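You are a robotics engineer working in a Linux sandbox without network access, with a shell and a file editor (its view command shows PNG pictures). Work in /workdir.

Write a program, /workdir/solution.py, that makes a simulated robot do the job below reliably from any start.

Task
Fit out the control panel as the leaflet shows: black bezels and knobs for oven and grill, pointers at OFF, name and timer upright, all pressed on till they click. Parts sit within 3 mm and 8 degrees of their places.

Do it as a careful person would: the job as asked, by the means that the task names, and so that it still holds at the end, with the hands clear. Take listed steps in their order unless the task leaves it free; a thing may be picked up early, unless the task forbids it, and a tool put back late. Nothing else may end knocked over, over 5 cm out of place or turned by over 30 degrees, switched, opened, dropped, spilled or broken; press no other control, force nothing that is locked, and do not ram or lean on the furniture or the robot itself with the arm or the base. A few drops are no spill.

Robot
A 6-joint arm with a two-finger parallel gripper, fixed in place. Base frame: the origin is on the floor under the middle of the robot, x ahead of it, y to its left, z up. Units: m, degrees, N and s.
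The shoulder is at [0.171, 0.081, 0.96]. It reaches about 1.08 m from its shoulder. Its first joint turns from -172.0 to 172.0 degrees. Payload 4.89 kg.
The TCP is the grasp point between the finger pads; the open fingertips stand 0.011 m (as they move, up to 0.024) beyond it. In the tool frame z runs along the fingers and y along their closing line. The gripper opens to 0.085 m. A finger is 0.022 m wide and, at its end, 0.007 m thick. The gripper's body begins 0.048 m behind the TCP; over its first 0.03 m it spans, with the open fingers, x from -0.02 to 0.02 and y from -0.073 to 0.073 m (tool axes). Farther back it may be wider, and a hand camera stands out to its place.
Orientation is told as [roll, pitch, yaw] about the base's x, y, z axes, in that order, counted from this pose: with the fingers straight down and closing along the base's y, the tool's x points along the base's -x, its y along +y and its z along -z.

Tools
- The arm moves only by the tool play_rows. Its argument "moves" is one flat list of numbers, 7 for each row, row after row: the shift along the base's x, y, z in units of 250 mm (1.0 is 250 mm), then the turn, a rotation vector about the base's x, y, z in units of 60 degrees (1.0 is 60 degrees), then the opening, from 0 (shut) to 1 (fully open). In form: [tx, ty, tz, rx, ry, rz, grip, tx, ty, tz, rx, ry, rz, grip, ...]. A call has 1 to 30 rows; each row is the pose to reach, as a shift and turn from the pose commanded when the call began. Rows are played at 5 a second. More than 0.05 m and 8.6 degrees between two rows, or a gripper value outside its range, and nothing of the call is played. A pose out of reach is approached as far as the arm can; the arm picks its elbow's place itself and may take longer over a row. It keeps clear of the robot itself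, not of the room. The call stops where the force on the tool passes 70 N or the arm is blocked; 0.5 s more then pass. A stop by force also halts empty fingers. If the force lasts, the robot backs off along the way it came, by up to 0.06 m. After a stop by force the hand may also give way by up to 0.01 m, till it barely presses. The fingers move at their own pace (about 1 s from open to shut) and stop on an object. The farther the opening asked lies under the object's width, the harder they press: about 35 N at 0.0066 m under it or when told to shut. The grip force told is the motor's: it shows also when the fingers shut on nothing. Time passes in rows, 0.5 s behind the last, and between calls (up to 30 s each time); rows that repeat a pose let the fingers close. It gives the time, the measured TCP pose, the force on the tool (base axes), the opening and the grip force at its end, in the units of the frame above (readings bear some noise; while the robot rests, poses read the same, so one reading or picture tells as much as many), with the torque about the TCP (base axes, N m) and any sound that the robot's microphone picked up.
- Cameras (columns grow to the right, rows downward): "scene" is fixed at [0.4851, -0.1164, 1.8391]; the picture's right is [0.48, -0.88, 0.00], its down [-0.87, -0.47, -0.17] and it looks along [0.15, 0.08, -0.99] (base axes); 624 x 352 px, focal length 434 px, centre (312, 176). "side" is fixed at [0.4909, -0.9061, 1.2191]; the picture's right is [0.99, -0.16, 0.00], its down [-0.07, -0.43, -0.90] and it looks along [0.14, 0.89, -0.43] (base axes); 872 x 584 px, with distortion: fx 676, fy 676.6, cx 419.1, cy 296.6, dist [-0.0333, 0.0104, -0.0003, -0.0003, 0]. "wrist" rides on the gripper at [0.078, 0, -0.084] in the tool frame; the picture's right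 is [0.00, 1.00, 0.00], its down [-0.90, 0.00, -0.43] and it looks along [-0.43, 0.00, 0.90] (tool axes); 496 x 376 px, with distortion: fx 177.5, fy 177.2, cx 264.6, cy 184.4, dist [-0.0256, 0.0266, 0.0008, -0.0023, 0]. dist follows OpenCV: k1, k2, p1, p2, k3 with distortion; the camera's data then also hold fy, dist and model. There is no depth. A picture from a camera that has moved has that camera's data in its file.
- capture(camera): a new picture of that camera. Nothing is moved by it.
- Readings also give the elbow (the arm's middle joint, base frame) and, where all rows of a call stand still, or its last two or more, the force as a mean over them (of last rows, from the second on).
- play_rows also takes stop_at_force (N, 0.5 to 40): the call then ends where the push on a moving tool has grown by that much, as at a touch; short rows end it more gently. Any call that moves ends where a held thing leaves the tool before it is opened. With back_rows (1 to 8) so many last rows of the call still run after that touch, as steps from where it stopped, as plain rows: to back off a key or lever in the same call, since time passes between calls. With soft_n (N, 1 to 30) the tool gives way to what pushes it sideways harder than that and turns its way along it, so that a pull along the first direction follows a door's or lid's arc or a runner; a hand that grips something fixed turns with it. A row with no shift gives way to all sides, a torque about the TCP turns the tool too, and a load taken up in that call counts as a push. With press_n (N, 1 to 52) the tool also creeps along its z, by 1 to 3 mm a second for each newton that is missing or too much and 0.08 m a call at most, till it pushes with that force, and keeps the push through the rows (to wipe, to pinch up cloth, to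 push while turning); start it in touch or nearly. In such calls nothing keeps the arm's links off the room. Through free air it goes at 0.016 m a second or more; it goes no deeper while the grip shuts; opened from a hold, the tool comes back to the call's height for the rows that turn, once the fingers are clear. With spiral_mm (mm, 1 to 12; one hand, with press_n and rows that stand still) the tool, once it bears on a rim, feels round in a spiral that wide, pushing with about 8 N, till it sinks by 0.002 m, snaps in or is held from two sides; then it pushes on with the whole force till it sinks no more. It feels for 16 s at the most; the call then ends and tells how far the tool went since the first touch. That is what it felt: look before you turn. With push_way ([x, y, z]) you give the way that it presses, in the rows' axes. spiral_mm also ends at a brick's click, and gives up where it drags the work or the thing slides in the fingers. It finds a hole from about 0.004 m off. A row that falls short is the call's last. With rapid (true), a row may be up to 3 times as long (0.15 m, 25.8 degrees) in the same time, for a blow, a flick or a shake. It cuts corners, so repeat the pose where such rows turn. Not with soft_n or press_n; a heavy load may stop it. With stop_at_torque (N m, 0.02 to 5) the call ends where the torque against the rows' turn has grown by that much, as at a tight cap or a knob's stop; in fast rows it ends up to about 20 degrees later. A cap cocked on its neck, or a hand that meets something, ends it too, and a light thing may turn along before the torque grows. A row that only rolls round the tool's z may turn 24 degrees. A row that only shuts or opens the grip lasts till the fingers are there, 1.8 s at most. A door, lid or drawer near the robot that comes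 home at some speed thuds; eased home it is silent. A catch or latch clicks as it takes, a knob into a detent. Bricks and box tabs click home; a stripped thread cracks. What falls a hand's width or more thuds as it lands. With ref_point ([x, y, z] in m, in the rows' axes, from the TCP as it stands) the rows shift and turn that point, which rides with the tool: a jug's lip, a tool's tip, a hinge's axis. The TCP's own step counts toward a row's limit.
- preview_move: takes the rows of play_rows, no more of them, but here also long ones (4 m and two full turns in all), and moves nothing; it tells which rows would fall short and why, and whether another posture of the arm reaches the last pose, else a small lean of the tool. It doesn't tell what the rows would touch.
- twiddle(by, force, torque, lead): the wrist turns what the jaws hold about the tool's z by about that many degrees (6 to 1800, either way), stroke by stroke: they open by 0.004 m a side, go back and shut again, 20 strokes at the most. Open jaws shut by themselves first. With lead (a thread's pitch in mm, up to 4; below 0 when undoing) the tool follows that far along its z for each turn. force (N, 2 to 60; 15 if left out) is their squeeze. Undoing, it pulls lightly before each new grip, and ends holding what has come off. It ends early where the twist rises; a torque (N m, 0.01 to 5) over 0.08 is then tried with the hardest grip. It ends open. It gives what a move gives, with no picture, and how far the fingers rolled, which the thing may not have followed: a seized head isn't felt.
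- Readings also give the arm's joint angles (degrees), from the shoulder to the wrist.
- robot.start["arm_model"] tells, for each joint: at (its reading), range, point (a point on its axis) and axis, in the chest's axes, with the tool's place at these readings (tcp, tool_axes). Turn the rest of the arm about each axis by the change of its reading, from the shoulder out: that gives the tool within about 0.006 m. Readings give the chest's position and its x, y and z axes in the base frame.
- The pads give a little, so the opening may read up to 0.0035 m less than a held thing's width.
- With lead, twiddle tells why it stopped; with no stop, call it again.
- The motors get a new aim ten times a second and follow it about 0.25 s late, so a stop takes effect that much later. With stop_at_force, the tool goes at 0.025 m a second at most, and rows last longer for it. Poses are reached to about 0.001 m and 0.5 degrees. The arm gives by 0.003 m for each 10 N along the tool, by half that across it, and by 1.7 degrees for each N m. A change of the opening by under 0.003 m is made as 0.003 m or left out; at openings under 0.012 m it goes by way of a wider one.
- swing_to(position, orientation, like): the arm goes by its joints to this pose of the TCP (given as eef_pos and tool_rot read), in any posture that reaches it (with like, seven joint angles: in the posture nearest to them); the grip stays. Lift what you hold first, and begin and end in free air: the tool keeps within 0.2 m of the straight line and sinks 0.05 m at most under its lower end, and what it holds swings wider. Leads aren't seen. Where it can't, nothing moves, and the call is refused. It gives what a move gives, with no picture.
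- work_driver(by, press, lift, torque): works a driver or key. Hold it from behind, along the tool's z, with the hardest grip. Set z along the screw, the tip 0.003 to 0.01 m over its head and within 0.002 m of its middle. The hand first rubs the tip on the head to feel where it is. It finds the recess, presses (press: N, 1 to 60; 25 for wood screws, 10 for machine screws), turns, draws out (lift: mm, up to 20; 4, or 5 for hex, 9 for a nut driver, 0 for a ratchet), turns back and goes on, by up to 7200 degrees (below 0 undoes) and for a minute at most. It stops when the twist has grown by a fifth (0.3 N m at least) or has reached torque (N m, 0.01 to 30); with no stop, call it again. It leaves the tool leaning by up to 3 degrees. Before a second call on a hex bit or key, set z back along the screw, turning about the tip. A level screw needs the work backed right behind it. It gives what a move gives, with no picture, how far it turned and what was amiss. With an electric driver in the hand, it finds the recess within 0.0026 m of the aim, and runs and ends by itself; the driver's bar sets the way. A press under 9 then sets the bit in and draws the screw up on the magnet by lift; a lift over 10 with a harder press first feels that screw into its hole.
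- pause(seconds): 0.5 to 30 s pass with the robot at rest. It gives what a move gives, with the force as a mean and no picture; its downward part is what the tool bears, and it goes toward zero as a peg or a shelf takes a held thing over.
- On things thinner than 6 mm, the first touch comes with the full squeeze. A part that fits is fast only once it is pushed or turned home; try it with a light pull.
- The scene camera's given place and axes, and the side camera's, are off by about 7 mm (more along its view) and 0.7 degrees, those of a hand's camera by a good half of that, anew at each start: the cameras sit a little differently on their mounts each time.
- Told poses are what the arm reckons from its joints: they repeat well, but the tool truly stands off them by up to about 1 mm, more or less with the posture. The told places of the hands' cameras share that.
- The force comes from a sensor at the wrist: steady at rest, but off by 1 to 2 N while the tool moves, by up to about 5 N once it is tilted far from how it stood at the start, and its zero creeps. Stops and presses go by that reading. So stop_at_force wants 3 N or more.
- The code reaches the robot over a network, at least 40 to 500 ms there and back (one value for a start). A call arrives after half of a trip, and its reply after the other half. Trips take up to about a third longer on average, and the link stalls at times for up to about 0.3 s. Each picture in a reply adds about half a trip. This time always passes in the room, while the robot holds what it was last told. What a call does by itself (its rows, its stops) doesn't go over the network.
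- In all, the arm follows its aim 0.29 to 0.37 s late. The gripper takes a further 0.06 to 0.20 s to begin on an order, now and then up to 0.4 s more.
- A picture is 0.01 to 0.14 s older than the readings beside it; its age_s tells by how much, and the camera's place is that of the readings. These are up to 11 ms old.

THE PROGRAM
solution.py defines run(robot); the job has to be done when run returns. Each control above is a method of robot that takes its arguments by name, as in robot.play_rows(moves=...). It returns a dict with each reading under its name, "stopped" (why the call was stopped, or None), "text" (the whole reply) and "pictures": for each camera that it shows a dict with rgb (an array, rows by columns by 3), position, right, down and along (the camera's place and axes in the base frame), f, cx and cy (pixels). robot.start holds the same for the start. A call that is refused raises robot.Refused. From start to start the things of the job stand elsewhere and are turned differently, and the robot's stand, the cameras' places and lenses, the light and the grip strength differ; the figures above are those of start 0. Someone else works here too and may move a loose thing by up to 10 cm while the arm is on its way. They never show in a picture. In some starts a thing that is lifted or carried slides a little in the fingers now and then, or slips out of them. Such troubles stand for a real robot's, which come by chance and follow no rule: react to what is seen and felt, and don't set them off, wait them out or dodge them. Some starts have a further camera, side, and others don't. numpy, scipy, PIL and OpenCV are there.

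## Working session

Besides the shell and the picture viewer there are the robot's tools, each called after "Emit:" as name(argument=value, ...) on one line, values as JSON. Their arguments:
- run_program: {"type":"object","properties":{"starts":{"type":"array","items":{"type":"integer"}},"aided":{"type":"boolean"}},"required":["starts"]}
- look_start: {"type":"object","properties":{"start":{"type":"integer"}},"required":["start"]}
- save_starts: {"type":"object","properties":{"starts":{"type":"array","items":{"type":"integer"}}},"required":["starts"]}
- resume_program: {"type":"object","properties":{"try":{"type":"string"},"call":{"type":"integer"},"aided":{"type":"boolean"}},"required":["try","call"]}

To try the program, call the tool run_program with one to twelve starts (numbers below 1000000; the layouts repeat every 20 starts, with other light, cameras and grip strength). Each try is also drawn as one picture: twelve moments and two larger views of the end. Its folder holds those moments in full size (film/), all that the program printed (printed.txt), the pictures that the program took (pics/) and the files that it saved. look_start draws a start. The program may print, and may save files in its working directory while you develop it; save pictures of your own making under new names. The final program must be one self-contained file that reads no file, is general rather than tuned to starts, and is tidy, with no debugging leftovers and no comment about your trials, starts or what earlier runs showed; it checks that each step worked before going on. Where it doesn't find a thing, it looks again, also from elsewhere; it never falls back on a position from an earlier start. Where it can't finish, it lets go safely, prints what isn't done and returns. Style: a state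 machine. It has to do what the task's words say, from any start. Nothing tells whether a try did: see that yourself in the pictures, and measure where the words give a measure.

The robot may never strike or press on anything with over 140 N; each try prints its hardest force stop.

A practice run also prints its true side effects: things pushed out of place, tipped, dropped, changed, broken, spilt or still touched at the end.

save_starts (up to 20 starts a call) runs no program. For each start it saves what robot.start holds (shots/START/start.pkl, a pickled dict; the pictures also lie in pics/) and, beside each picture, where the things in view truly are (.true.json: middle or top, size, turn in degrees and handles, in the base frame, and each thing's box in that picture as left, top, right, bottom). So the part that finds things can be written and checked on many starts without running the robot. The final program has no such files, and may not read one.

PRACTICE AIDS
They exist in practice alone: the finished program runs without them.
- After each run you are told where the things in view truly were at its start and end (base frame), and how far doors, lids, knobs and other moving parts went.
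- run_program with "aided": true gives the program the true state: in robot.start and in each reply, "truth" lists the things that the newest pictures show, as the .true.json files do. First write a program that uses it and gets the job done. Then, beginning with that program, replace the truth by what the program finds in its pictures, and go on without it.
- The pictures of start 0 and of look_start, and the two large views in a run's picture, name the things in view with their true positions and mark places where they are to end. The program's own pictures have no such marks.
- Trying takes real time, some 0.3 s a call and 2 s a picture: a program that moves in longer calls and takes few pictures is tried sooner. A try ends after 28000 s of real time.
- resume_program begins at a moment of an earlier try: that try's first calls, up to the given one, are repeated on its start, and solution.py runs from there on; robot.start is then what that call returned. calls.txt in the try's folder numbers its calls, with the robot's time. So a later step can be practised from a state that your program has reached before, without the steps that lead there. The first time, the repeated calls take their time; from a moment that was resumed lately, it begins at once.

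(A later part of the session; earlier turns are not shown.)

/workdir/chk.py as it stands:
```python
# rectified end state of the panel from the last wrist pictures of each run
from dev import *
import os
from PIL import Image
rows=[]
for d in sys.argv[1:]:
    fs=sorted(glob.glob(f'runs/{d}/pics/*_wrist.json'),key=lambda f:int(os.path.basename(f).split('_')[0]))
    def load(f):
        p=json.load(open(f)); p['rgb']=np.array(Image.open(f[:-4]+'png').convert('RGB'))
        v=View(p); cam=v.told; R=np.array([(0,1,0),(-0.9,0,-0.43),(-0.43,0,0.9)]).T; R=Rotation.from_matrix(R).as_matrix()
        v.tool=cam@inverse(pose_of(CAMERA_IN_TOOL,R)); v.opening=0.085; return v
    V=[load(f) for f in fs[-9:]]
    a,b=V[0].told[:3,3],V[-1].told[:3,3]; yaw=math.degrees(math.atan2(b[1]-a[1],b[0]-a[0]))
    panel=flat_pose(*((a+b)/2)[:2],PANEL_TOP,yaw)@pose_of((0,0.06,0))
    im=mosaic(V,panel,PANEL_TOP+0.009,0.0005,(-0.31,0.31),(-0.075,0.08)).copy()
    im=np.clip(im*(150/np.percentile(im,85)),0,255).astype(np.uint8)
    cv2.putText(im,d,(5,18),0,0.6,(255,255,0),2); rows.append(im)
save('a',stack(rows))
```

View /workdir/v/a1.png

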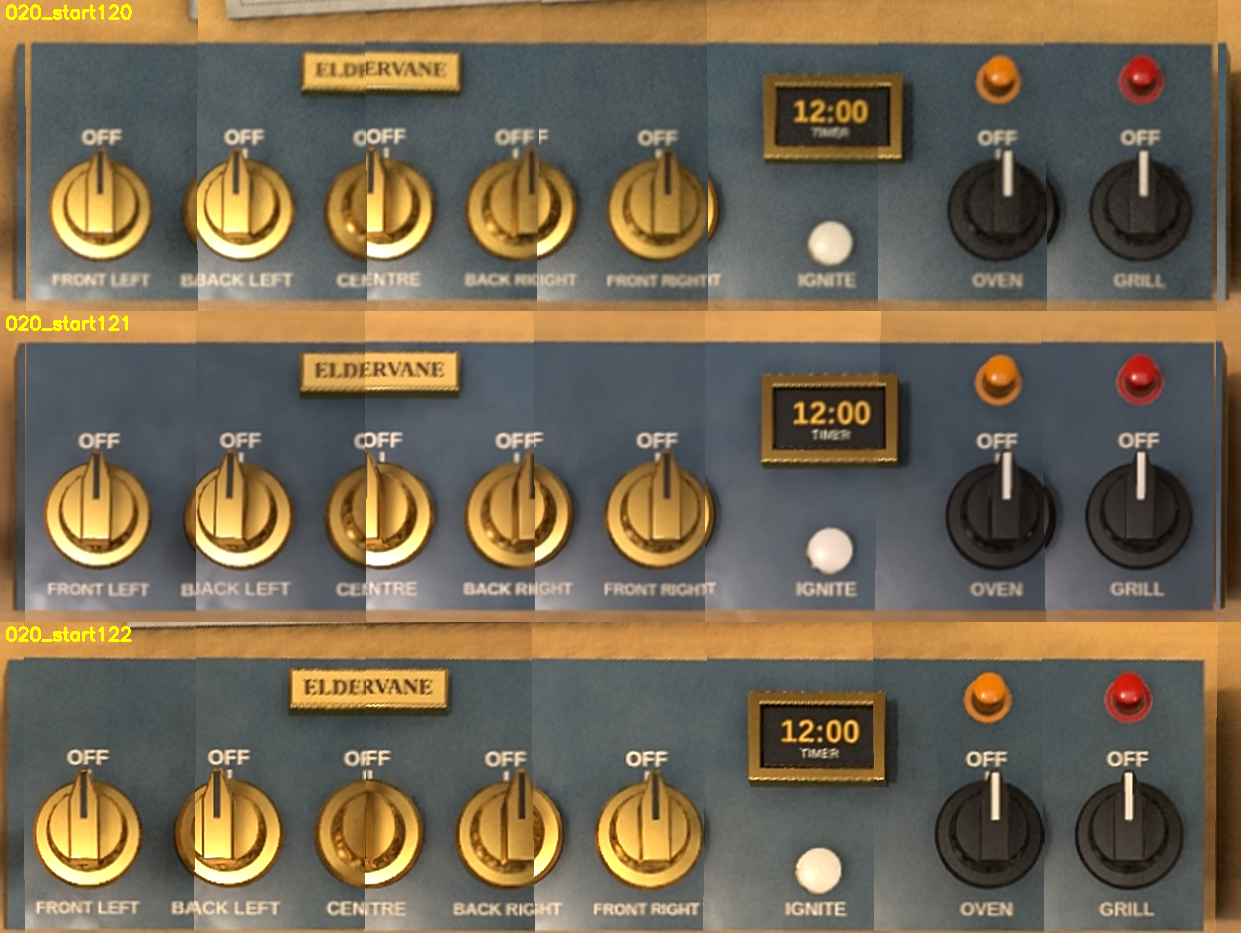

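View /workdir/v/a2.png

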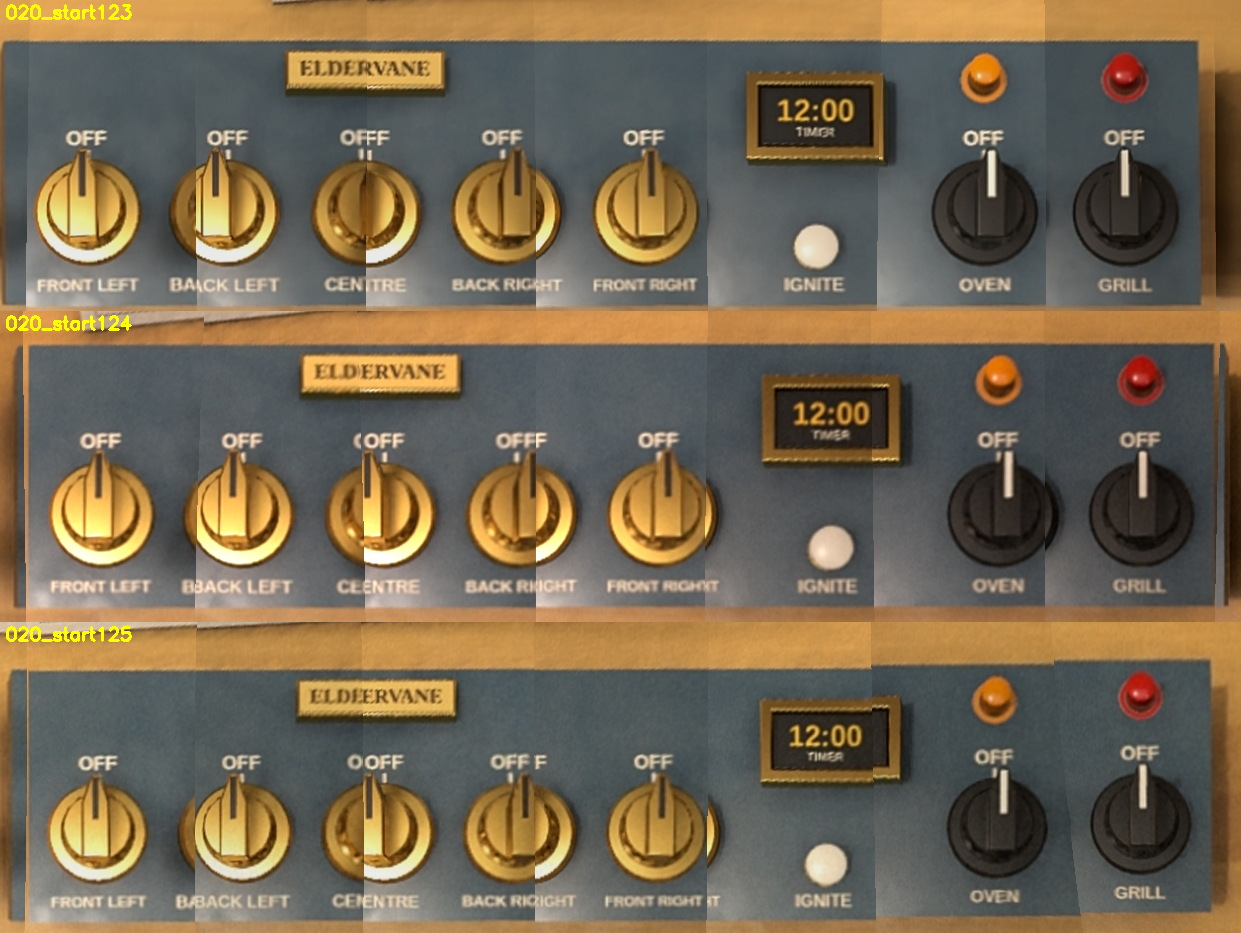

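Emit:
run_program(starts=[126,127,128,129,130,131])

```text
start 126: the program ran to its end; ended at 1225 s after 581 calls; force stops 0; side effects: none; picture: runs/021_start126/film.png
truly, at the start (base frame, m): blue control panel middle [0.832, -0.197, 0.77], turned -91.0 degrees; brass bezel middle [0.559, 0.24, 0.756], turned -155.0 degrees; brass bezel middle [0.581, 0.128, 0.756], turned -179.0 degrees; brass bezel middle [0.596, -0.029, 0.756], turned -90.0 degrees; brass bezel middle [0.596, -0.113, 0.756], turned -90.0 degrees; brass bezel middle [0.699, 0.257, 0.756], turned -143.0 degrees; black bezel middle [0.596, 0.055, 0.756], turned -90.0 degrees; black bezel middle [0.674, 0.139, 0.756], turned -90.0 degrees; timer module middle [0.674, -0.383, 0.763], turned -90.0 degrees; brass pointer knob middle [0.597, -0.227, 0.766], turned -70.0 degrees; brass pointer knob middle [0.578, -0.38, 0.766], turned 103.0 degrees; brass pointer knob middle [0.597, -0.478, 0.766], turned -30.0 degrees; brass pointer knob middle [0.675, -0.227, 0.766], turned -100.0 degrees; brass pointer knob middle [0.674, -0.3, 0.766], turned -160.0 degrees; black pointer knob middle [0.597, -0.31, 0.766], turned -55.0 degrees; black pointer knob middle [0.575, -0.558, 0.766], turned -119.0 degrees
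truly, at the end (base frame, m): blue control panel middle [0.832, -0.197, 0.77], turned -91.0 degrees; brass bezel middle [0.815, -0.006, 0.782], turned 149.0 degrees; brass bezel middle [0.813, -0.077, 0.782], turned 138.0 degrees; brass bezel middle [0.81, -0.146, 0.782], turned -119.0 degrees; brass bezel middle [0.809, -0.216, 0.782], turned -92.0 degrees; brass bezel middle [0.816, 0.063, 0.782], turned 153.0 degrees; black bezel middle [0.804, -0.386, 0.782], turned -120.0 degrees; black bezel middle [0.803, -0.457, 0.782], turned -143.0 degrees; timer module middle [0.854, -0.303, 0.777], turned -92.0 degrees; brass pointer knob middle [0.812, -0.147, 0.801], turned -91.0 degrees; brass pointer knob middle [0.818, 0.063, 0.801], turned -92.0 degrees; brass pointer knob middle [0.814, -0.077, 0.801], turned -92.0 degrees; brass pointer knob middle [0.816, -0.007, 0.801], turned -91.0 degrees; brass pointer knob middle [0.81, -0.217, 0.801], turned -91.0 degrees; black pointer knob middle [0.804, -0.456, 0.801], turned -91.0 degrees; black pointer knob middle [0.806, -0.386, 0.801], turned -91.0 degrees

start 127: the program ran to its end; ended at 1134 s after 505 calls; force stops 0; side effects: none; picture: runs/021_start127/film.png
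truly, at the start (base frame, m): blue control panel middle [0.841, -0.015, 0.77], turned -92.0 degrees; brass bezel middle [0.574, 0.41, 0.756], turned 130.0 degrees; brass bezel middle [0.603, 0.328, 0.756], turned 99.0 degrees; brass bezel middle [0.596, 0.121, 0.756], turned -90.0 degrees; brass bezel middle [0.596, 0.037, 0.756], turned -90.0 degrees; brass bezel middle [0.7, 0.414, 0.756], turned 79.0 degrees; black bezel middle [0.596, 0.205, 0.756], turned -90.0 degrees; black bezel middle [0.703, 0.33, 0.756], turned 103.0 degrees; timer module middle [0.697, -0.232, 0.763], turned 93.0 degrees; brass pointer knob middle [0.597, -0.076, 0.766], turned -70.0 degrees; brass pointer knob middle [0.597, -0.245, 0.766], turned -125.0 degrees; brass pointer knob middle [0.597, -0.328, 0.766], turned -30.0 degrees; brass pointer knob middle [0.675, -0.077, 0.766], turned -100.0 degrees; brass pointer knob middle [0.674, -0.15, 0.766], turned -160.0 degrees; black pointer knob middle [0.597, -0.16, 0.766], turned -55.0 degrees; black pointer knob middle [0.597, -0.413, 0.766], turned -110.0 degrees
truly, at the end (base frame, m): blue control panel middle [0.842, -0.015, 0.77], turned -92.0 degrees; brass bezel middle [0.825, 0.175, 0.782], turned 148.0 degrees; brass bezel middle [0.821, 0.036, 0.782], turned 28.0 degrees; brass bezel middle [0.823, 0.105, 0.782], turned -140.0 degrees; brass bezel middle [0.819, -0.034, 0.782], turned -92.0 degrees; brass bezel middle [0.827, 0.246, 0.782], turned 84.0 degrees; black bezel middle [0.812, -0.274, 0.782], turned -136.0 degrees; black bezel middle [0.813, -0.204, 0.782], turned 46.0 degrees; timer module middle [0.863, -0.121, 0.777], turned -92.0 degrees; brass pointer knob middle [0.828, 0.245, 0.801], turned -92.0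 degrees; brass pointer knob middle [0.822, 0.035, 0.801], turned -92.0 degrees; brass pointer knob middle [0.824, 0.105, 0.801], turned -92.0 degrees; brass pointer knob middle [0.826, 0.175, 0.801], turned -92.0 degrees; brass pointer knob middle [0.82, -0.035, 0.801], turned -91.0 degrees; black pointer knob middle [0.813, -0.275, 0.801], turned -92.0 degrees; black pointer knob middle [0.815, -0.205, 0.801], turned -92.0 degrees

start 128: the program ran to its end; ended at 1066 s after 547 calls; force stops 0; side effects: none; picture: runs/021_start128/film.png
truly, at the start (base frame, m): blue control panel middle [0.979, -0.014, 0.77], turned -90.0 degrees; brass bezel middle [0.722, 0.384, 0.756], turned 159.0 degrees; brass bezel middle [0.746, 0.289, 0.756], turned -90.0 degrees; brass bezel middle [0.746, 0.121, 0.756], turned -90.0 degrees; brass bezel middle [0.746, 0.037, 0.756], turned -90.0 degrees; brass bezel middle [0.846, 0.402, 0.756], turned -138.0 degrees; black bezel middle [0.701, 0.207, 0.754], turned 76.0 degrees; black bezel middle [0.824, 0.289, 0.756], turned -90.0 degrees; timer module middle [0.849, -0.252, 0.763], turned 137.0 degrees; brass pointer knob middle [0.752, -0.06, 0.766], turned -171.0 degrees; brass pointer knob middle [0.743, -0.233, 0.766], turned 138.0 degrees; brass pointer knob middle [0.743, -0.33, 0.766], turned -32.0 degrees; brass pointer knob middle [0.831, -0.082, 0.766], turned -102.0 degrees; brass pointer knob middle [0.827, -0.155, 0.766], turned -162.0 degrees; black pointer knob middle [0.75, -0.163, 0.766], turned -57.0 degrees; black pointer knob middle [0.727, -0.437, 0.766], turned 50.0 degrees
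truly, at the end (base frame, m): blue control panel middle [0.979, -0.014, 0.77], turned -90.0 degrees; brass bezel middle [0.957, 0.177, 0.782], turned 164.0 degrees; brass bezel middle [0.957, 0.107, 0.782], turned -146.0 degrees; brass bezel middle [0.957, 0.037, 0.782], turned -134.0 degrees; brass bezel middle [0.956, -0.033, 0.782], turned -94.0 degrees; brass bezel middle [0.957, 0.247, 0.782], turned -130.0 degrees; black bezel middle [0.956, -0.203, 0.782], turned -75.0 degrees; black bezel middle [0.955, -0.273, 0.782], turned -129.0 degrees; timer module middle [1.003, -0.119, 0.777], turned -90.0 degrees; brass pointer knob middle [0.959, 0.247, 0.801], turned -90.0 degrees; brass pointer knob middle [0.959, 0.177, 0.801], turned -90.0 degrees; brass pointer knob middle [0.958, 0.107, 0.801], turned -90.0 degrees; brass pointer knob middle [0.958, 0.037, 0.801], turned -90.0 degrees; brass pointer knob middle [0.958, -0.033, 0.801], turned -90.0 degrees; black pointer knob middle [0.957, -0.273, 0.801], turned -90.0 degrees; black pointer knob middle [0.957, -0.203, 0.801], turned -90.0 degrees

start 129: the program ran to its end; ended at 1245 s after 583 calls; force stops 0; side effects: none; picture: runs/021_start129/film.png
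truly, at the start (base frame, m): blue control panel middle [0.814, -0.103, 0.77], turned -91.0 degrees; brass bezel middle [0.554, 0.293, 0.756], turned 125.0 degrees; brass bezel middle [0.593, 0.196, 0.756], turned -89.0 degrees; brass bezel middle [0.596, 0.028, 0.756], turned -89.0 degrees; brass bezel middle [0.63, -0.053, 0.756], turned -47.0 degrees; brass bezel middle [0.704, 0.294, 0.756], turned 130.0 degrees; black bezel middle [0.594, 0.112, 0.756], turned -89.0 degrees; black bezel middle [0.691, 0.193, 0.756], turned -93.0 degrees; timer module middle [0.674, -0.333, 0.763], turned -90.0 degrees; brass pointer knob middle [0.597, -0.177, 0.766], turned -70.0 degrees; brass pointer knob middle [0.599, -0.355, 0.766], turned -63.0 degrees; brass pointer knob middle [0.575, -0.423, 0.766], turned 102.0 degrees; brass pointer knob middle [0.675, -0.177, 0.766], turned -100.0 degrees; brass pointer knob middle [0.699, -0.255, 0.766], turned 93.0 degrees; black pointer knob middle [0.597, -0.26, 0.766], turned -55.0 degrees; black pointer knob middle [0.597, -0.513, 0.766], turned -110.0 degrees
truly, at the end (base frame, m): blue control panel middle [0.814, -0.103, 0.77], turned -91.0 degrees; brass bezel middle [0.794, 0.087, 0.782], turned 58.0 degrees; brass bezel middle [0.792, -0.123, 0.782], turned -116.0 degrees; brass bezel middle [0.793, 0.017, 0.782], turned -123.0 degrees; brass bezel middle [0.793, -0.053, 0.782], turned -79.0 degrees; brass bezel middle [0.794, 0.157, 0.782], turned 162.0 degrees; black bezel middle [0.79, -0.363, 0.782], turned -109.0 degrees; black bezel middle [0.791, -0.293, 0.782], turned -151.0 degrees; timer module middle [0.839, -0.209, 0.777], turned -90.0 degrees; brass pointer knob middle [0.795, 0.087, 0.801], turned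 -91.0 degrees; brass pointer knob middle [0.793, -0.123, 0.801], turned -90.0 degrees; brass pointer knob middle [0.796, 0.157, 0.801], turned -91.0 degrees; brass pointer knob middle [0.794, -0.053, 0.801], turned -91.0 degrees; brass pointer knob middle [0.795, 0.017, 0.801], turned -91.0 degrees; black pointer knob middle [0.791, -0.363, 0.801], turned -90.0 degrees; black pointer knob middle [0.792, -0.293, 0.801], turned -90.0 degrees

start 130: the program ran to its end; ended at 1203 s after 523 calls; force stops 0; side effects: none; picture: runs/021_start130/film.png
truly, at the start (base frame, m): blue control panel middle [0.839, -0.066, 0.77], turned -89.0 degrees; brass bezel middle [0.588, 0.355, 0.756], turned -114.0 degrees; brass bezel middle [0.596, 0.239, 0.756], turned -90.0 degrees; brass bezel middle [0.631, 0.071, 0.756], turned 41.0 degrees; brass bezel middle [0.596, -0.013, 0.756], turned -90.0 degrees; brass bezel middle [0.689, 0.354, 0.756], turned 110.0 degrees; black bezel middle [0.568, 0.162, 0.756], turned -144.0 degrees; black bezel middle [0.674, 0.239, 0.756], turned -90.0 degrees; timer module middle [0.671, -0.284, 0.763], turned -89.0 degrees; brass pointer knob middle [0.592, -0.129, 0.766], turned -69.0 degrees; brass pointer knob middle [0.594, -0.298, 0.766], turned -124.0 degrees; brass pointer knob middle [0.559, -0.381, 0.766], turned -175.0 degrees; brass pointer knob middle [0.674, -0.119, 0.766], turned 163.0 degrees; brass pointer knob middle [0.69, -0.191, 0.766], turned -117.0 degrees; black pointer knob middle [0.595, -0.203, 0.766], turned 57.0 degrees; black pointer knob middle [0.577, -0.501, 0.766], turned -3.0 degrees
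truly, at the end (base frame, m): blue control panel middle [0.839, -0.067, 0.77], turned -89.0 degrees; brass bezel middle [0.814, 0.123, 0.782], turned 180.0 degrees; brass bezel middle [0.817, -0.087, 0.782], turned -117.0 degrees; brass bezel middle [0.816, 0.053, 0.782], turned 0.0 degrees; brass bezel middle [0.816, -0.017, 0.782], turned -120.0 degrees; brass bezel middle [0.813, 0.193, 0.782], turned 139.0 degrees; black bezel middle [0.82, -0.327, 0.782], turned -178.0 degrees; black bezel middle [0.82, -0.256, 0.782], turned -139.0 degrees; timer module middle [0.866, -0.171, 0.777], turned -90.0 degrees; brass pointer knob middle [0.817, -0.017, 0.801], turned -89.0 degrees; brass pointer knob middle [0.818, -0.087, 0.801], turned -89.0 degrees; brass pointer knob middle [0.814, 0.193, 0.801], turned -90.0 degrees; brass pointer knob middle [0.816, 0.053, 0.801], turned -89.0 degrees; brass pointer knob middle [0.815, 0.123, 0.801], turned -90.0 degrees; black pointer knob middle [0.821, -0.257, 0.801], turned -89.0 degrees; black pointer knob middle [0.822, -0.327, 0.801], turned -90.0 degrees

start 131: the program ran to its end; ended at 1036 s after 503 calls; force stops 0; side effects: none; picture: runs/021_start131/film.png
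truly, at the start (base frame, m): blue control panel middle [0.836, -0.125, 0.77], turned -89.0 degrees; brass bezel middle [0.594, 0.307, 0.756], turned 163.0 degrees; brass bezel middle [0.583, 0.196, 0.756], turned 102.0 degrees; brass bezel middle [0.596, 0.021, 0.756], turned -90.0 degrees; brass bezel middle [0.614, -0.07, 0.756], turned 110.0 degrees; brass bezel middle [0.674, 0.273, 0.756], turned -90.0 degrees; black bezel middle [0.596, 0.105, 0.756], turned -90.0 degrees; black bezel middle [0.665, 0.194, 0.756], turned -157.0 degrees; timer module middle [0.674, -0.333, 0.763], turned -90.0 degrees; brass pointer knob middle [0.621, -0.158, 0.766], turned 28.0 degrees; brass pointer knob middle [0.597, -0.345, 0.766], turned -125.0 degrees; brass pointer knob middle [0.597, -0.428, 0.766], turned -30.0 degrees; brass pointer knob middle [0.722, -0.188, 0.763], turned 99.0 degrees; brass pointer knob middle [0.675, -0.25, 0.766], turned -160.0 degrees; black pointer knob middle [0.597, -0.26, 0.766], turned -55.0 degrees; black pointer knob middle [0.614, -0.493, 0.766], turned -17.0 degrees
truly, at the end (base frame, m): blue control panel middle [0.837, -0.125, 0.77], turned -89.0 degrees; brass bezel middle [0.812, -0.005, 0.782], turned 99.0 degrees; brass bezel middle [0.813, -0.075, 0.782], turned 57.0 degrees; brass bezel middle [0.815, -0.145, 0.782], turned -87.0 degrees; brass bezel middle [0.81, 0.064, 0.782], turned 90.0 degrees; brass bezel middle [0.808, 0.135, 0.782], turned -149.0 degrees; black bezel middle [0.819, -0.315, 0.782], turned -137.0 degrees; black bezel middle [0.82, -0.385, 0.782], turned 169.0 degrees; timer module middle [0.864, -0.229, 0.777], turned -89.0 degrees; brass pointer knob middle [0.811, 0.064, 0.801], turned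 -88.0 degrees; brass pointer knob middle [0.815, -0.076, 0.801], turned -88.0 degrees; brass pointer knob middle [0.813, -0.006, 0.801], turned -88.0 degrees; brass pointer knob middle [0.81, 0.134, 0.801], turned -88.0 degrees; brass pointer knob middle [0.816, -0.146, 0.801], turned -88.0 degrees; black pointer knob middle [0.822, -0.385, 0.801], turned -89.0 degrees; black pointer knob middle [0.82, -0.316, 0.801], turned -89.0 degrees
```

```bash
cd /workdir; export OMP_NUM_THREADS=1 OPENBLAS_NUM_THREADS=1; cat runs/021_start1??/printed.txt; python3 chk.py 021_start126 021_start127 021_start128; cp v/a.png v/a1.png; python3 chk.py 021_start129 021_start130 021_start131; cp v/a.png v/a2.png
```

```text
(no output)
```

View /workdir/v/a1.png

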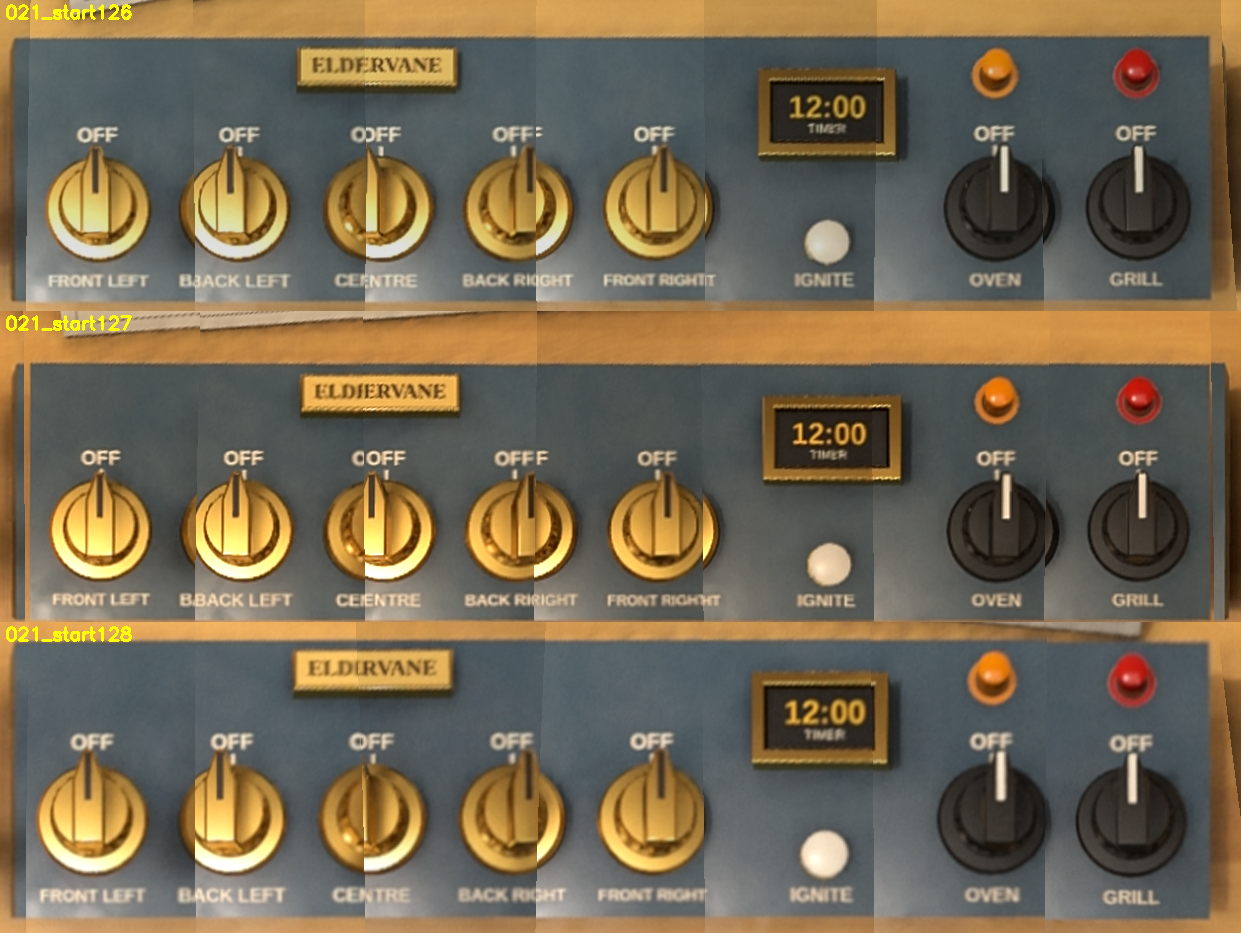

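View /workdir/v/a2.png

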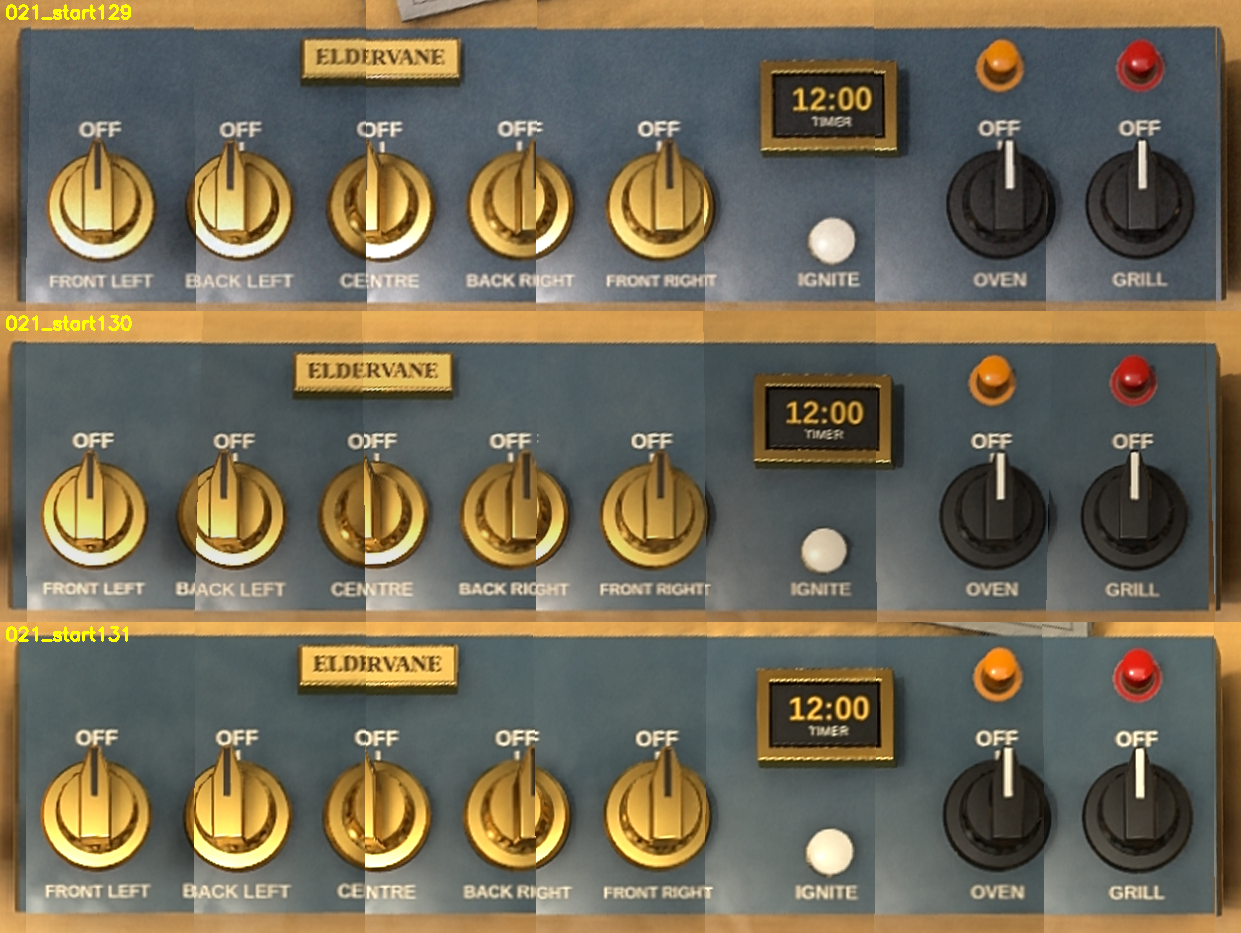

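Emit:
run_program(starts=[132,133,134,135,136,137])

```text
start 132: the program ran to its end; ended at 1265 s after 590 calls; force stops 1, the hardest at 70 N; side effects: none; picture: runs/022_start132/film.png
truly, at the start (base frame, m): blue control panel middle [0.926, -0.066, 0.77], turned -91.0 degrees; brass bezel middle [0.682, 0.326, 0.756], turned -85.0 degrees; brass bezel middle [0.689, 0.243, 0.756], turned -85.0 degrees; brass bezel middle [0.702, 0.075, 0.756], turned -85.0 degrees; brass bezel middle [0.708, -0.009, 0.756], turned -85.0 degrees; brass bezel middle [0.783, 0.311, 0.756], turned -48.0 degrees; black bezel middle [0.664, 0.165, 0.756], turned -89.0 degrees; black bezel middle [0.79, 0.223, 0.756], turned -179.0 degrees; timer module middle [0.788, -0.284, 0.763], turned 140.0 degrees; brass pointer knob middle [0.719, -0.108, 0.766], turned -162.0 degrees; brass pointer knob middle [0.697, -0.295, 0.766], turned -125.0 degrees; brass pointer knob middle [0.661, -0.397, 0.766], turned 75.0 degrees; brass pointer knob middle [0.794, -0.095, 0.766], turned -126.0 degrees; brass pointer knob middle [0.774, -0.2, 0.766], turned -160.0 degrees; black pointer knob middle [0.697, -0.21, 0.766], turned -55.0 degrees; black pointer knob middle [0.693, -0.513, 0.762], turned 137.0 degrees
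truly, at the end (base frame, m): blue control panel middle [0.926, -0.066, 0.77], turned -91.0 degrees; brass bezel middle [0.904, -0.085, 0.782], turned -118.0 degrees; brass bezel middle [0.905, -0.015, 0.782], turned -134.0 degrees; brass bezel middle [0.906, 0.055, 0.782], turned -124.0 degrees; brass bezel middle [0.907, 0.124, 0.782], turned -32.0 degrees; brass bezel middle [0.909, 0.194, 0.782], turned -11.0 degrees; black bezel middle [0.899, -0.326, 0.782], turned -123.0 degrees; black bezel middle [0.9, -0.255, 0.782], turned 120.0 degrees; timer module middle [0.95, -0.172, 0.777], turned -91.0 degrees; brass pointer knob middle [0.907, -0.016, 0.801], turned -91.0 degrees; brass pointer knob middle [0.908, 0.054, 0.801], turned -91.0 degrees; brass pointer knob middle [0.91, 0.194, 0.801], turned -91.0 degrees; brass pointer knob middle [0.909, 0.124, 0.801], turned -91.0 degrees; brass pointer knob middle [0.905, -0.086, 0.801], turned -91.0 degrees; black pointer knob middle [0.901, -0.326, 0.801], turned -91.0 degrees; black pointer knob middle [0.902, -0.255, 0.801], turned -88.0 degrees

start 133: the program ran to its end; ended at 991 s after 489 calls; force stops 0; side effects: none; picture: runs/022_start133/film.png
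truly, at the start (base frame, m): blue control panel middle [0.886, -0.074, 0.77], turned -92.0 degrees; brass bezel middle [0.63, 0.274, 0.756], turned -1.0 degrees; brass bezel middle [0.628, 0.177, 0.756], turned -177.0 degrees; brass bezel middle [0.646, 0.021, 0.756], turned -90.0 degrees; brass bezel middle [0.646, -0.063, 0.756], turned -90.0 degrees; brass bezel middle [0.766, 0.285, 0.756], turned 1.0 degrees; black bezel middle [0.646, 0.105, 0.756], turned -90.0 degrees; black bezel middle [0.724, 0.189, 0.756], turned -90.0 degrees; timer module middle [0.724, -0.333, 0.763], turned -90.0 degrees; brass pointer knob middle [0.653, -0.154, 0.766], turned 75.0 degrees; brass pointer knob middle [0.636, -0.353, 0.766], turned -137.0 degrees; brass pointer knob middle [0.621, -0.433, 0.766], turned 115.0 degrees; brass pointer knob middle [0.729, -0.152, 0.766], turned -49.0 degrees; brass pointer knob middle [0.724, -0.25, 0.766], turned -160.0 degrees; black pointer knob middle [0.647, -0.26, 0.766], turned -55.0 degrees; black pointer knob middle [0.647, -0.513, 0.766], turned -110.0 degrees
truly, at the end (base frame, m): blue control panel middle [0.886, -0.074, 0.77], turned -92.0 degrees; brass bezel middle [0.863, -0.093, 0.782], turned -30.0 degrees; brass bezel middle [0.871, 0.117, 0.782], turned -136.0 degrees; brass bezel middle [0.869, 0.047, 0.782], turned -126.0 degrees; brass bezel middle [0.866, -0.023, 0.782], turned -116.0 degrees; brass bezel middle [0.873, 0.187, 0.782], turned 45.0 degrees; black bezel middle [0.857, -0.262, 0.782], turned -128.0 degrees; black bezel middle [0.854, -0.333, 0.782], turned -129.0 degrees; timer module middle [0.907, -0.18, 0.777], turned -92.0 degrees; brass pointer knob middle [0.875, 0.187, 0.801], turned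 -92.0 degrees; brass pointer knob middle [0.87, 0.047, 0.801], turned -93.0 degrees; brass pointer knob middle [0.867, -0.023, 0.801], turned -92.0 degrees; brass pointer knob middle [0.873, 0.117, 0.801], turned -92.0 degrees; brass pointer knob middle [0.865, -0.093, 0.801], turned -92.0 degrees; black pointer knob middle [0.856, -0.333, 0.801], turned -92.0 degrees; black pointer knob middle [0.858, -0.263, 0.801], turned -93.0 degrees

start 134: the program ran to its end; ended at 1232 s after 558 calls; force stops 0; side effects: none; picture: runs/022_start134/film.png
truly, at the start (base frame, m): blue control panel middle [0.824, -0.098, 0.77], turned -90.0 degrees; brass bezel middle [0.585, 0.302, 0.756], turned 62.0 degrees; brass bezel middle [0.578, 0.183, 0.756], turned -101.0 degrees; brass bezel middle [0.596, 0.021, 0.756], turned -90.0 degrees; brass bezel middle [0.596, -0.063, 0.756], turned -90.0 degrees; brass bezel middle [0.719, 0.295, 0.754], turned -71.0 degrees; black bezel middle [0.596, 0.105, 0.756], turned -90.0 degrees; black bezel middle [0.691, 0.212, 0.756], turned -162.0 degrees; timer module middle [0.687, -0.342, 0.763], turned -92.0 degrees; brass pointer knob middle [0.617, -0.183, 0.766], turned -72.0 degrees; brass pointer knob middle [0.61, -0.352, 0.766], turned -127.0 degrees; brass pointer knob middle [0.606, -0.434, 0.766], turned -32.0 degrees; brass pointer knob middle [0.695, -0.187, 0.766], turned -102.0 degrees; brass pointer knob middle [0.691, -0.26, 0.766], turned -162.0 degrees; black pointer knob middle [0.613, -0.267, 0.766], turned -57.0 degrees; black pointer knob middle [0.593, -0.519, 0.766], turned -82.0 degrees
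truly, at the end (base frame, m): blue control panel middle [0.824, -0.098, 0.77], turned -90.0 degrees; brass bezel middle [0.802, -0.049, 0.782], turned 0.0 degrees; brass bezel middle [0.803, 0.022, 0.782], turned -150.0 degrees; brass bezel middle [0.802, -0.118, 0.782], turned -89.0 degrees; brass bezel middle [0.803, 0.091, 0.782], turned -133.0 degrees; brass bezel middle [0.803, 0.162, 0.782], turned -54.0 degrees; black bezel middle [0.8, -0.359, 0.782], turned -112.0 degrees; black bezel middle [0.801, -0.288, 0.782], turned 149.0 degrees; timer module middle [0.848, -0.204, 0.777], turned -90.0 degrees; brass pointer knob middle [0.804, 0.162, 0.801], turned -91.0 degrees; brass pointer knob middle [0.804, 0.092, 0.801], turned -90.0 degrees; brass pointer knob middle [0.804, 0.022, 0.801], turned -91.0 degrees; brass pointer knob middle [0.803, -0.048, 0.801], turned -91.0 degrees; brass pointer knob middle [0.803, -0.118, 0.801], turned -89.0 degrees; black pointer knob middle [0.802, -0.288, 0.801], turned -90.0 degrees; black pointer knob middle [0.802, -0.358, 0.801], turned -91.0 degrees

start 135: the program ran to its end; ended at 1027 s after 493 calls; force stops 0; side effects: none; picture: runs/022_start135/film.png
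truly, at the start (base frame, m): blue control panel middle [0.777, -0.167, 0.77], turned -92.0 degrees; brass bezel middle [0.531, 0.259, 0.756], turned 109.0 degrees; brass bezel middle [0.52, 0.172, 0.756], turned 88.0 degrees; brass bezel middle [0.546, -0.029, 0.756], turned -90.0 degrees; brass bezel middle [0.564, -0.141, 0.756], turned 0.0 degrees; brass bezel middle [0.67, 0.23, 0.754], turned -14.0 degrees; black bezel middle [0.534, 0.076, 0.756], turned 50.0 degrees; black bezel middle [0.624, 0.139, 0.756], turned -90.0 degrees; timer module middle [0.641, -0.391, 0.763], turned -165.0 degrees; brass pointer knob middle [0.547, -0.227, 0.766], turned -70.0 degrees; brass pointer knob middle [0.547, -0.396, 0.766], turned -125.0 degrees; brass pointer knob middle [0.524, -0.466, 0.766], turned -147.0 degrees; brass pointer knob middle [0.625, -0.227, 0.766], turned -100.0 degrees; brass pointer knob middle [0.624, -0.3, 0.766], turned -160.0 degrees; black pointer knob middle [0.561, -0.315, 0.766], turned -179.0 degrees; black pointer knob middle [0.526, -0.535, 0.766], turned 84.0 degrees
truly, at the end (base frame, m): blue control panel middle [0.777, -0.167, 0.77], turned -92.0 degrees; brass bezel middle [0.757, -0.116, 0.782], turned 53.0 degrees; brass bezel middle [0.758, -0.046, 0.782], turned 30.0 degrees; brass bezel middle [0.755, -0.186, 0.782], turned -105.0 degrees; brass bezel middle [0.76, 0.024, 0.782], turned -14.0 degrees; brass bezel middle [0.762, 0.094, 0.782], turned 1.0 degrees; black bezel middle [0.75, -0.356, 0.782], turned 13.0 degrees; black bezel middle [0.748, -0.426, 0.782], turned -134.0 degrees; timer module middle [0.8, -0.272, 0.777], turned -91.0 degrees; brass pointer knob middle [0.761, 0.023, 0.801], turned -91.0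 degrees; brass pointer knob middle [0.76, -0.047, 0.801], turned -91.0 degrees; brass pointer knob middle [0.763, 0.093, 0.801], turned -91.0 degrees; brass pointer knob middle [0.758, -0.117, 0.801], turned -92.0 degrees; brass pointer knob middle [0.756, -0.187, 0.801], turned -91.0 degrees; black pointer knob middle [0.749, -0.426, 0.801], turned -91.0 degrees; black pointer knob middle [0.751, -0.356, 0.801], turned -92.0 degrees

start 136: the program ran to its end; ended at 1118 s after 540 calls; force stops 0; side effects: none; picture: runs/022_start136/film.png
truly, at the start (base frame, m): blue control panel middle [0.985, -0.046, 0.77], turned -90.0 degrees; brass bezel middle [0.712, 0.349, 0.756], turned -28.0 degrees; brass bezel middle [0.746, 0.239, 0.756], turned -90.0 degrees; brass bezel middle [0.746, 0.071, 0.756], turned -90.0 degrees; brass bezel middle [0.746, -0.013, 0.756], turned -90.0 degrees; brass bezel middle [0.835, 0.345, 0.756], turned 155.0 degrees; black bezel middle [0.764, 0.148, 0.756], turned -163.0 degrees; black bezel middle [0.824, 0.239, 0.756], turned -90.0 degrees; timer module middle [0.782, -0.294, 0.763], turned 138.0 degrees; brass pointer knob middle [0.747, -0.126, 0.766], turned -70.0 degrees; brass pointer knob middle [0.699, -0.285, 0.763], turned -63.0 degrees; brass pointer knob middle [0.698, -0.364, 0.762], turned -59.0 degrees; brass pointer knob middle [0.839, -0.102, 0.766], turned 17.0 degrees; brass pointer knob middle [0.824, -0.2, 0.766], turned -160.0 degrees; black pointer knob middle [0.76, -0.221, 0.766], turned -20.0 degrees; black pointer knob middle [0.772, -0.501, 0.766], turned 129.0 degrees
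truly, at the end (base frame, m): blue control panel middle [0.985, -0.046, 0.77], turned -90.0 degrees; brass bezel middle [0.964, 0.144, 0.782], turned 46.0 degrees; brass bezel middle [0.963, 0.004, 0.782], turned -139.0 degrees; brass bezel middle [0.963, -0.066, 0.782], turned -98.0 degrees; brass bezel middle [0.964, 0.074, 0.782], turned -125.0 degrees; brass bezel middle [0.964, 0.214, 0.782], turned 167.0 degrees; black bezel middle [0.961, -0.306, 0.782], turned 169.0 degrees; black bezel middle [0.962, -0.236, 0.782], turned -149.0 degrees; timer module middle [1.01, -0.151, 0.777], turned -90.0 degrees; brass pointer knob middle [0.965, 0.074, 0.801], turned -90.0 degrees; brass pointer knob middle [0.966, 0.214, 0.801], turned -90.0 degrees; brass pointer knob middle [0.966, 0.144, 0.801], turned -90.0 degrees; brass pointer knob middle [0.965, 0.004, 0.801], turned -91.0 degrees; brass pointer knob middle [0.964, -0.066, 0.801], turned -91.0 degrees; black pointer knob middle [0.963, -0.306, 0.801], turned -90.0 degrees; black pointer knob middle [0.963, -0.236, 0.801], turned -90.0 degrees

start 137: the program ran to its end; ended at 1264 s after 631 calls; force stops 0; side effects: none; picture: runs/022_start137/film.png
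truly, at the start (base frame, m): blue control panel middle [0.788, -0.104, 0.77], turned -88.0 degrees; brass bezel middle [0.514, 0.297, 0.756], turned -23.0 degrees; brass bezel middle [0.535, 0.212, 0.756], turned -79.0 degrees; brass bezel middle [0.546, 0.021, 0.756], turned -90.0 degrees; brass bezel middle [0.546, -0.063, 0.756], turned -90.0 degrees; brass bezel middle [0.66, 0.3, 0.756], turned 52.0 degrees; black bezel middle [0.546, 0.105, 0.756], turned -90.0 degrees; black bezel middle [0.624, 0.189, 0.756], turned -90.0 degrees; timer module middle [0.66, -0.325, 0.763], turned 56.0 degrees; brass pointer knob middle [0.561, -0.172, 0.766], turned 70.0 degrees; brass pointer knob middle [0.498, -0.354, 0.762], turned -40.0 degrees; brass pointer knob middle [0.548, -0.425, 0.766], turned -30.0 degrees; brass pointer knob middle [0.649, -0.162, 0.766], turned 36.0 degrees; brass pointer knob middle [0.625, -0.247, 0.766], turned -160.0 degrees; black pointer knob middle [0.548, -0.258, 0.766], turned -55.0 degrees; black pointer knob middle [0.571, -0.488, 0.766], turned 177.0 degrees
truly, at the end (base frame, m): blue control panel middle [0.788, -0.104, 0.77], turned -88.0 degrees; brass bezel middle [0.762, 0.015, 0.782], turned -84.0 degrees; brass bezel middle [0.764, -0.055, 0.782], turned -136.0 degrees; brass bezel middle [0.758, 0.156, 0.782], turned -137.0 degrees; brass bezel middle [0.766, -0.125, 0.782], turned -98.0 degrees; brass bezel middle [0.76, 0.085, 0.782], turned -8.0 degrees; black bezel middle [0.772, -0.295, 0.782], turned -122.0 degrees; black bezel middle [0.774, -0.364, 0.782], turned -144.0 degrees; timer module middle [0.816, -0.208, 0.777], turned -88.0 degrees; brass pointer knob middle [0.766, -0.055, 0.801], turned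 -88.0 degrees; brass pointer knob middle [0.759, 0.155, 0.801], turned -89.0 degrees; brass pointer knob middle [0.768, -0.125, 0.801], turned -88.0 degrees; brass pointer knob middle [0.761, 0.085, 0.801], turned -91.0 degrees; brass pointer knob middle [0.764, 0.015, 0.801], turned -88.0 degrees; black pointer knob middle [0.773, -0.295, 0.801], turned -88.0 degrees; black pointer knob middle [0.775, -0.365, 0.801], turned -89.0 degrees
```

```bash
cd /workdir; export OMP_NUM_THREADS=1 OPENBLAS_NUM_THREADS=1; cat runs/022_start1??/printed.txt; cut -d' ' -f4- runs/022_start132/calls.txt | sort | uniq -c; python3 chk.py 022_start132 022_start133 022_start134; cp v/a.png v/a1.png; python3 chk.py 022_start135 022_start136 022_start137; cp v/a.png v/a2.png; grep -l "force" runs/0*/log.txt | head; grep -h "stopped" runs/01[1-9]*/log.txt | sed 's/.* w [0-9.]* //' | sed 's/[0-9.]\+/N/g' | cut -c1-90 | sort | uniq -c | sort -rn | head
```

```text
    145 capture
    445 play_rows
runs/009_start44/log.txt
runs/010_start40/log.txt
runs/010_start42/log.txt
runs/010_start45/log.txt
runs/010_start49/log.txt
runs/010_start52/log.txt
runs/010_start58/log.txt
runs/011_start61/log.txt
runs/011_start66/log.txt
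runs/011_start68/log.txt
   1187 stopped in row N: the force on the tool changed by as much as was asked; the commanded pos
    248 stopped in row N: the held thing left the tool; the commanded pose is now the measured one
    181 stopped in row N: it sank and bears again, or is held from two sides; the commanded pose i
      1 stopped in row N: the arm was blocked (forearm on something outside); the commanded pose i
```

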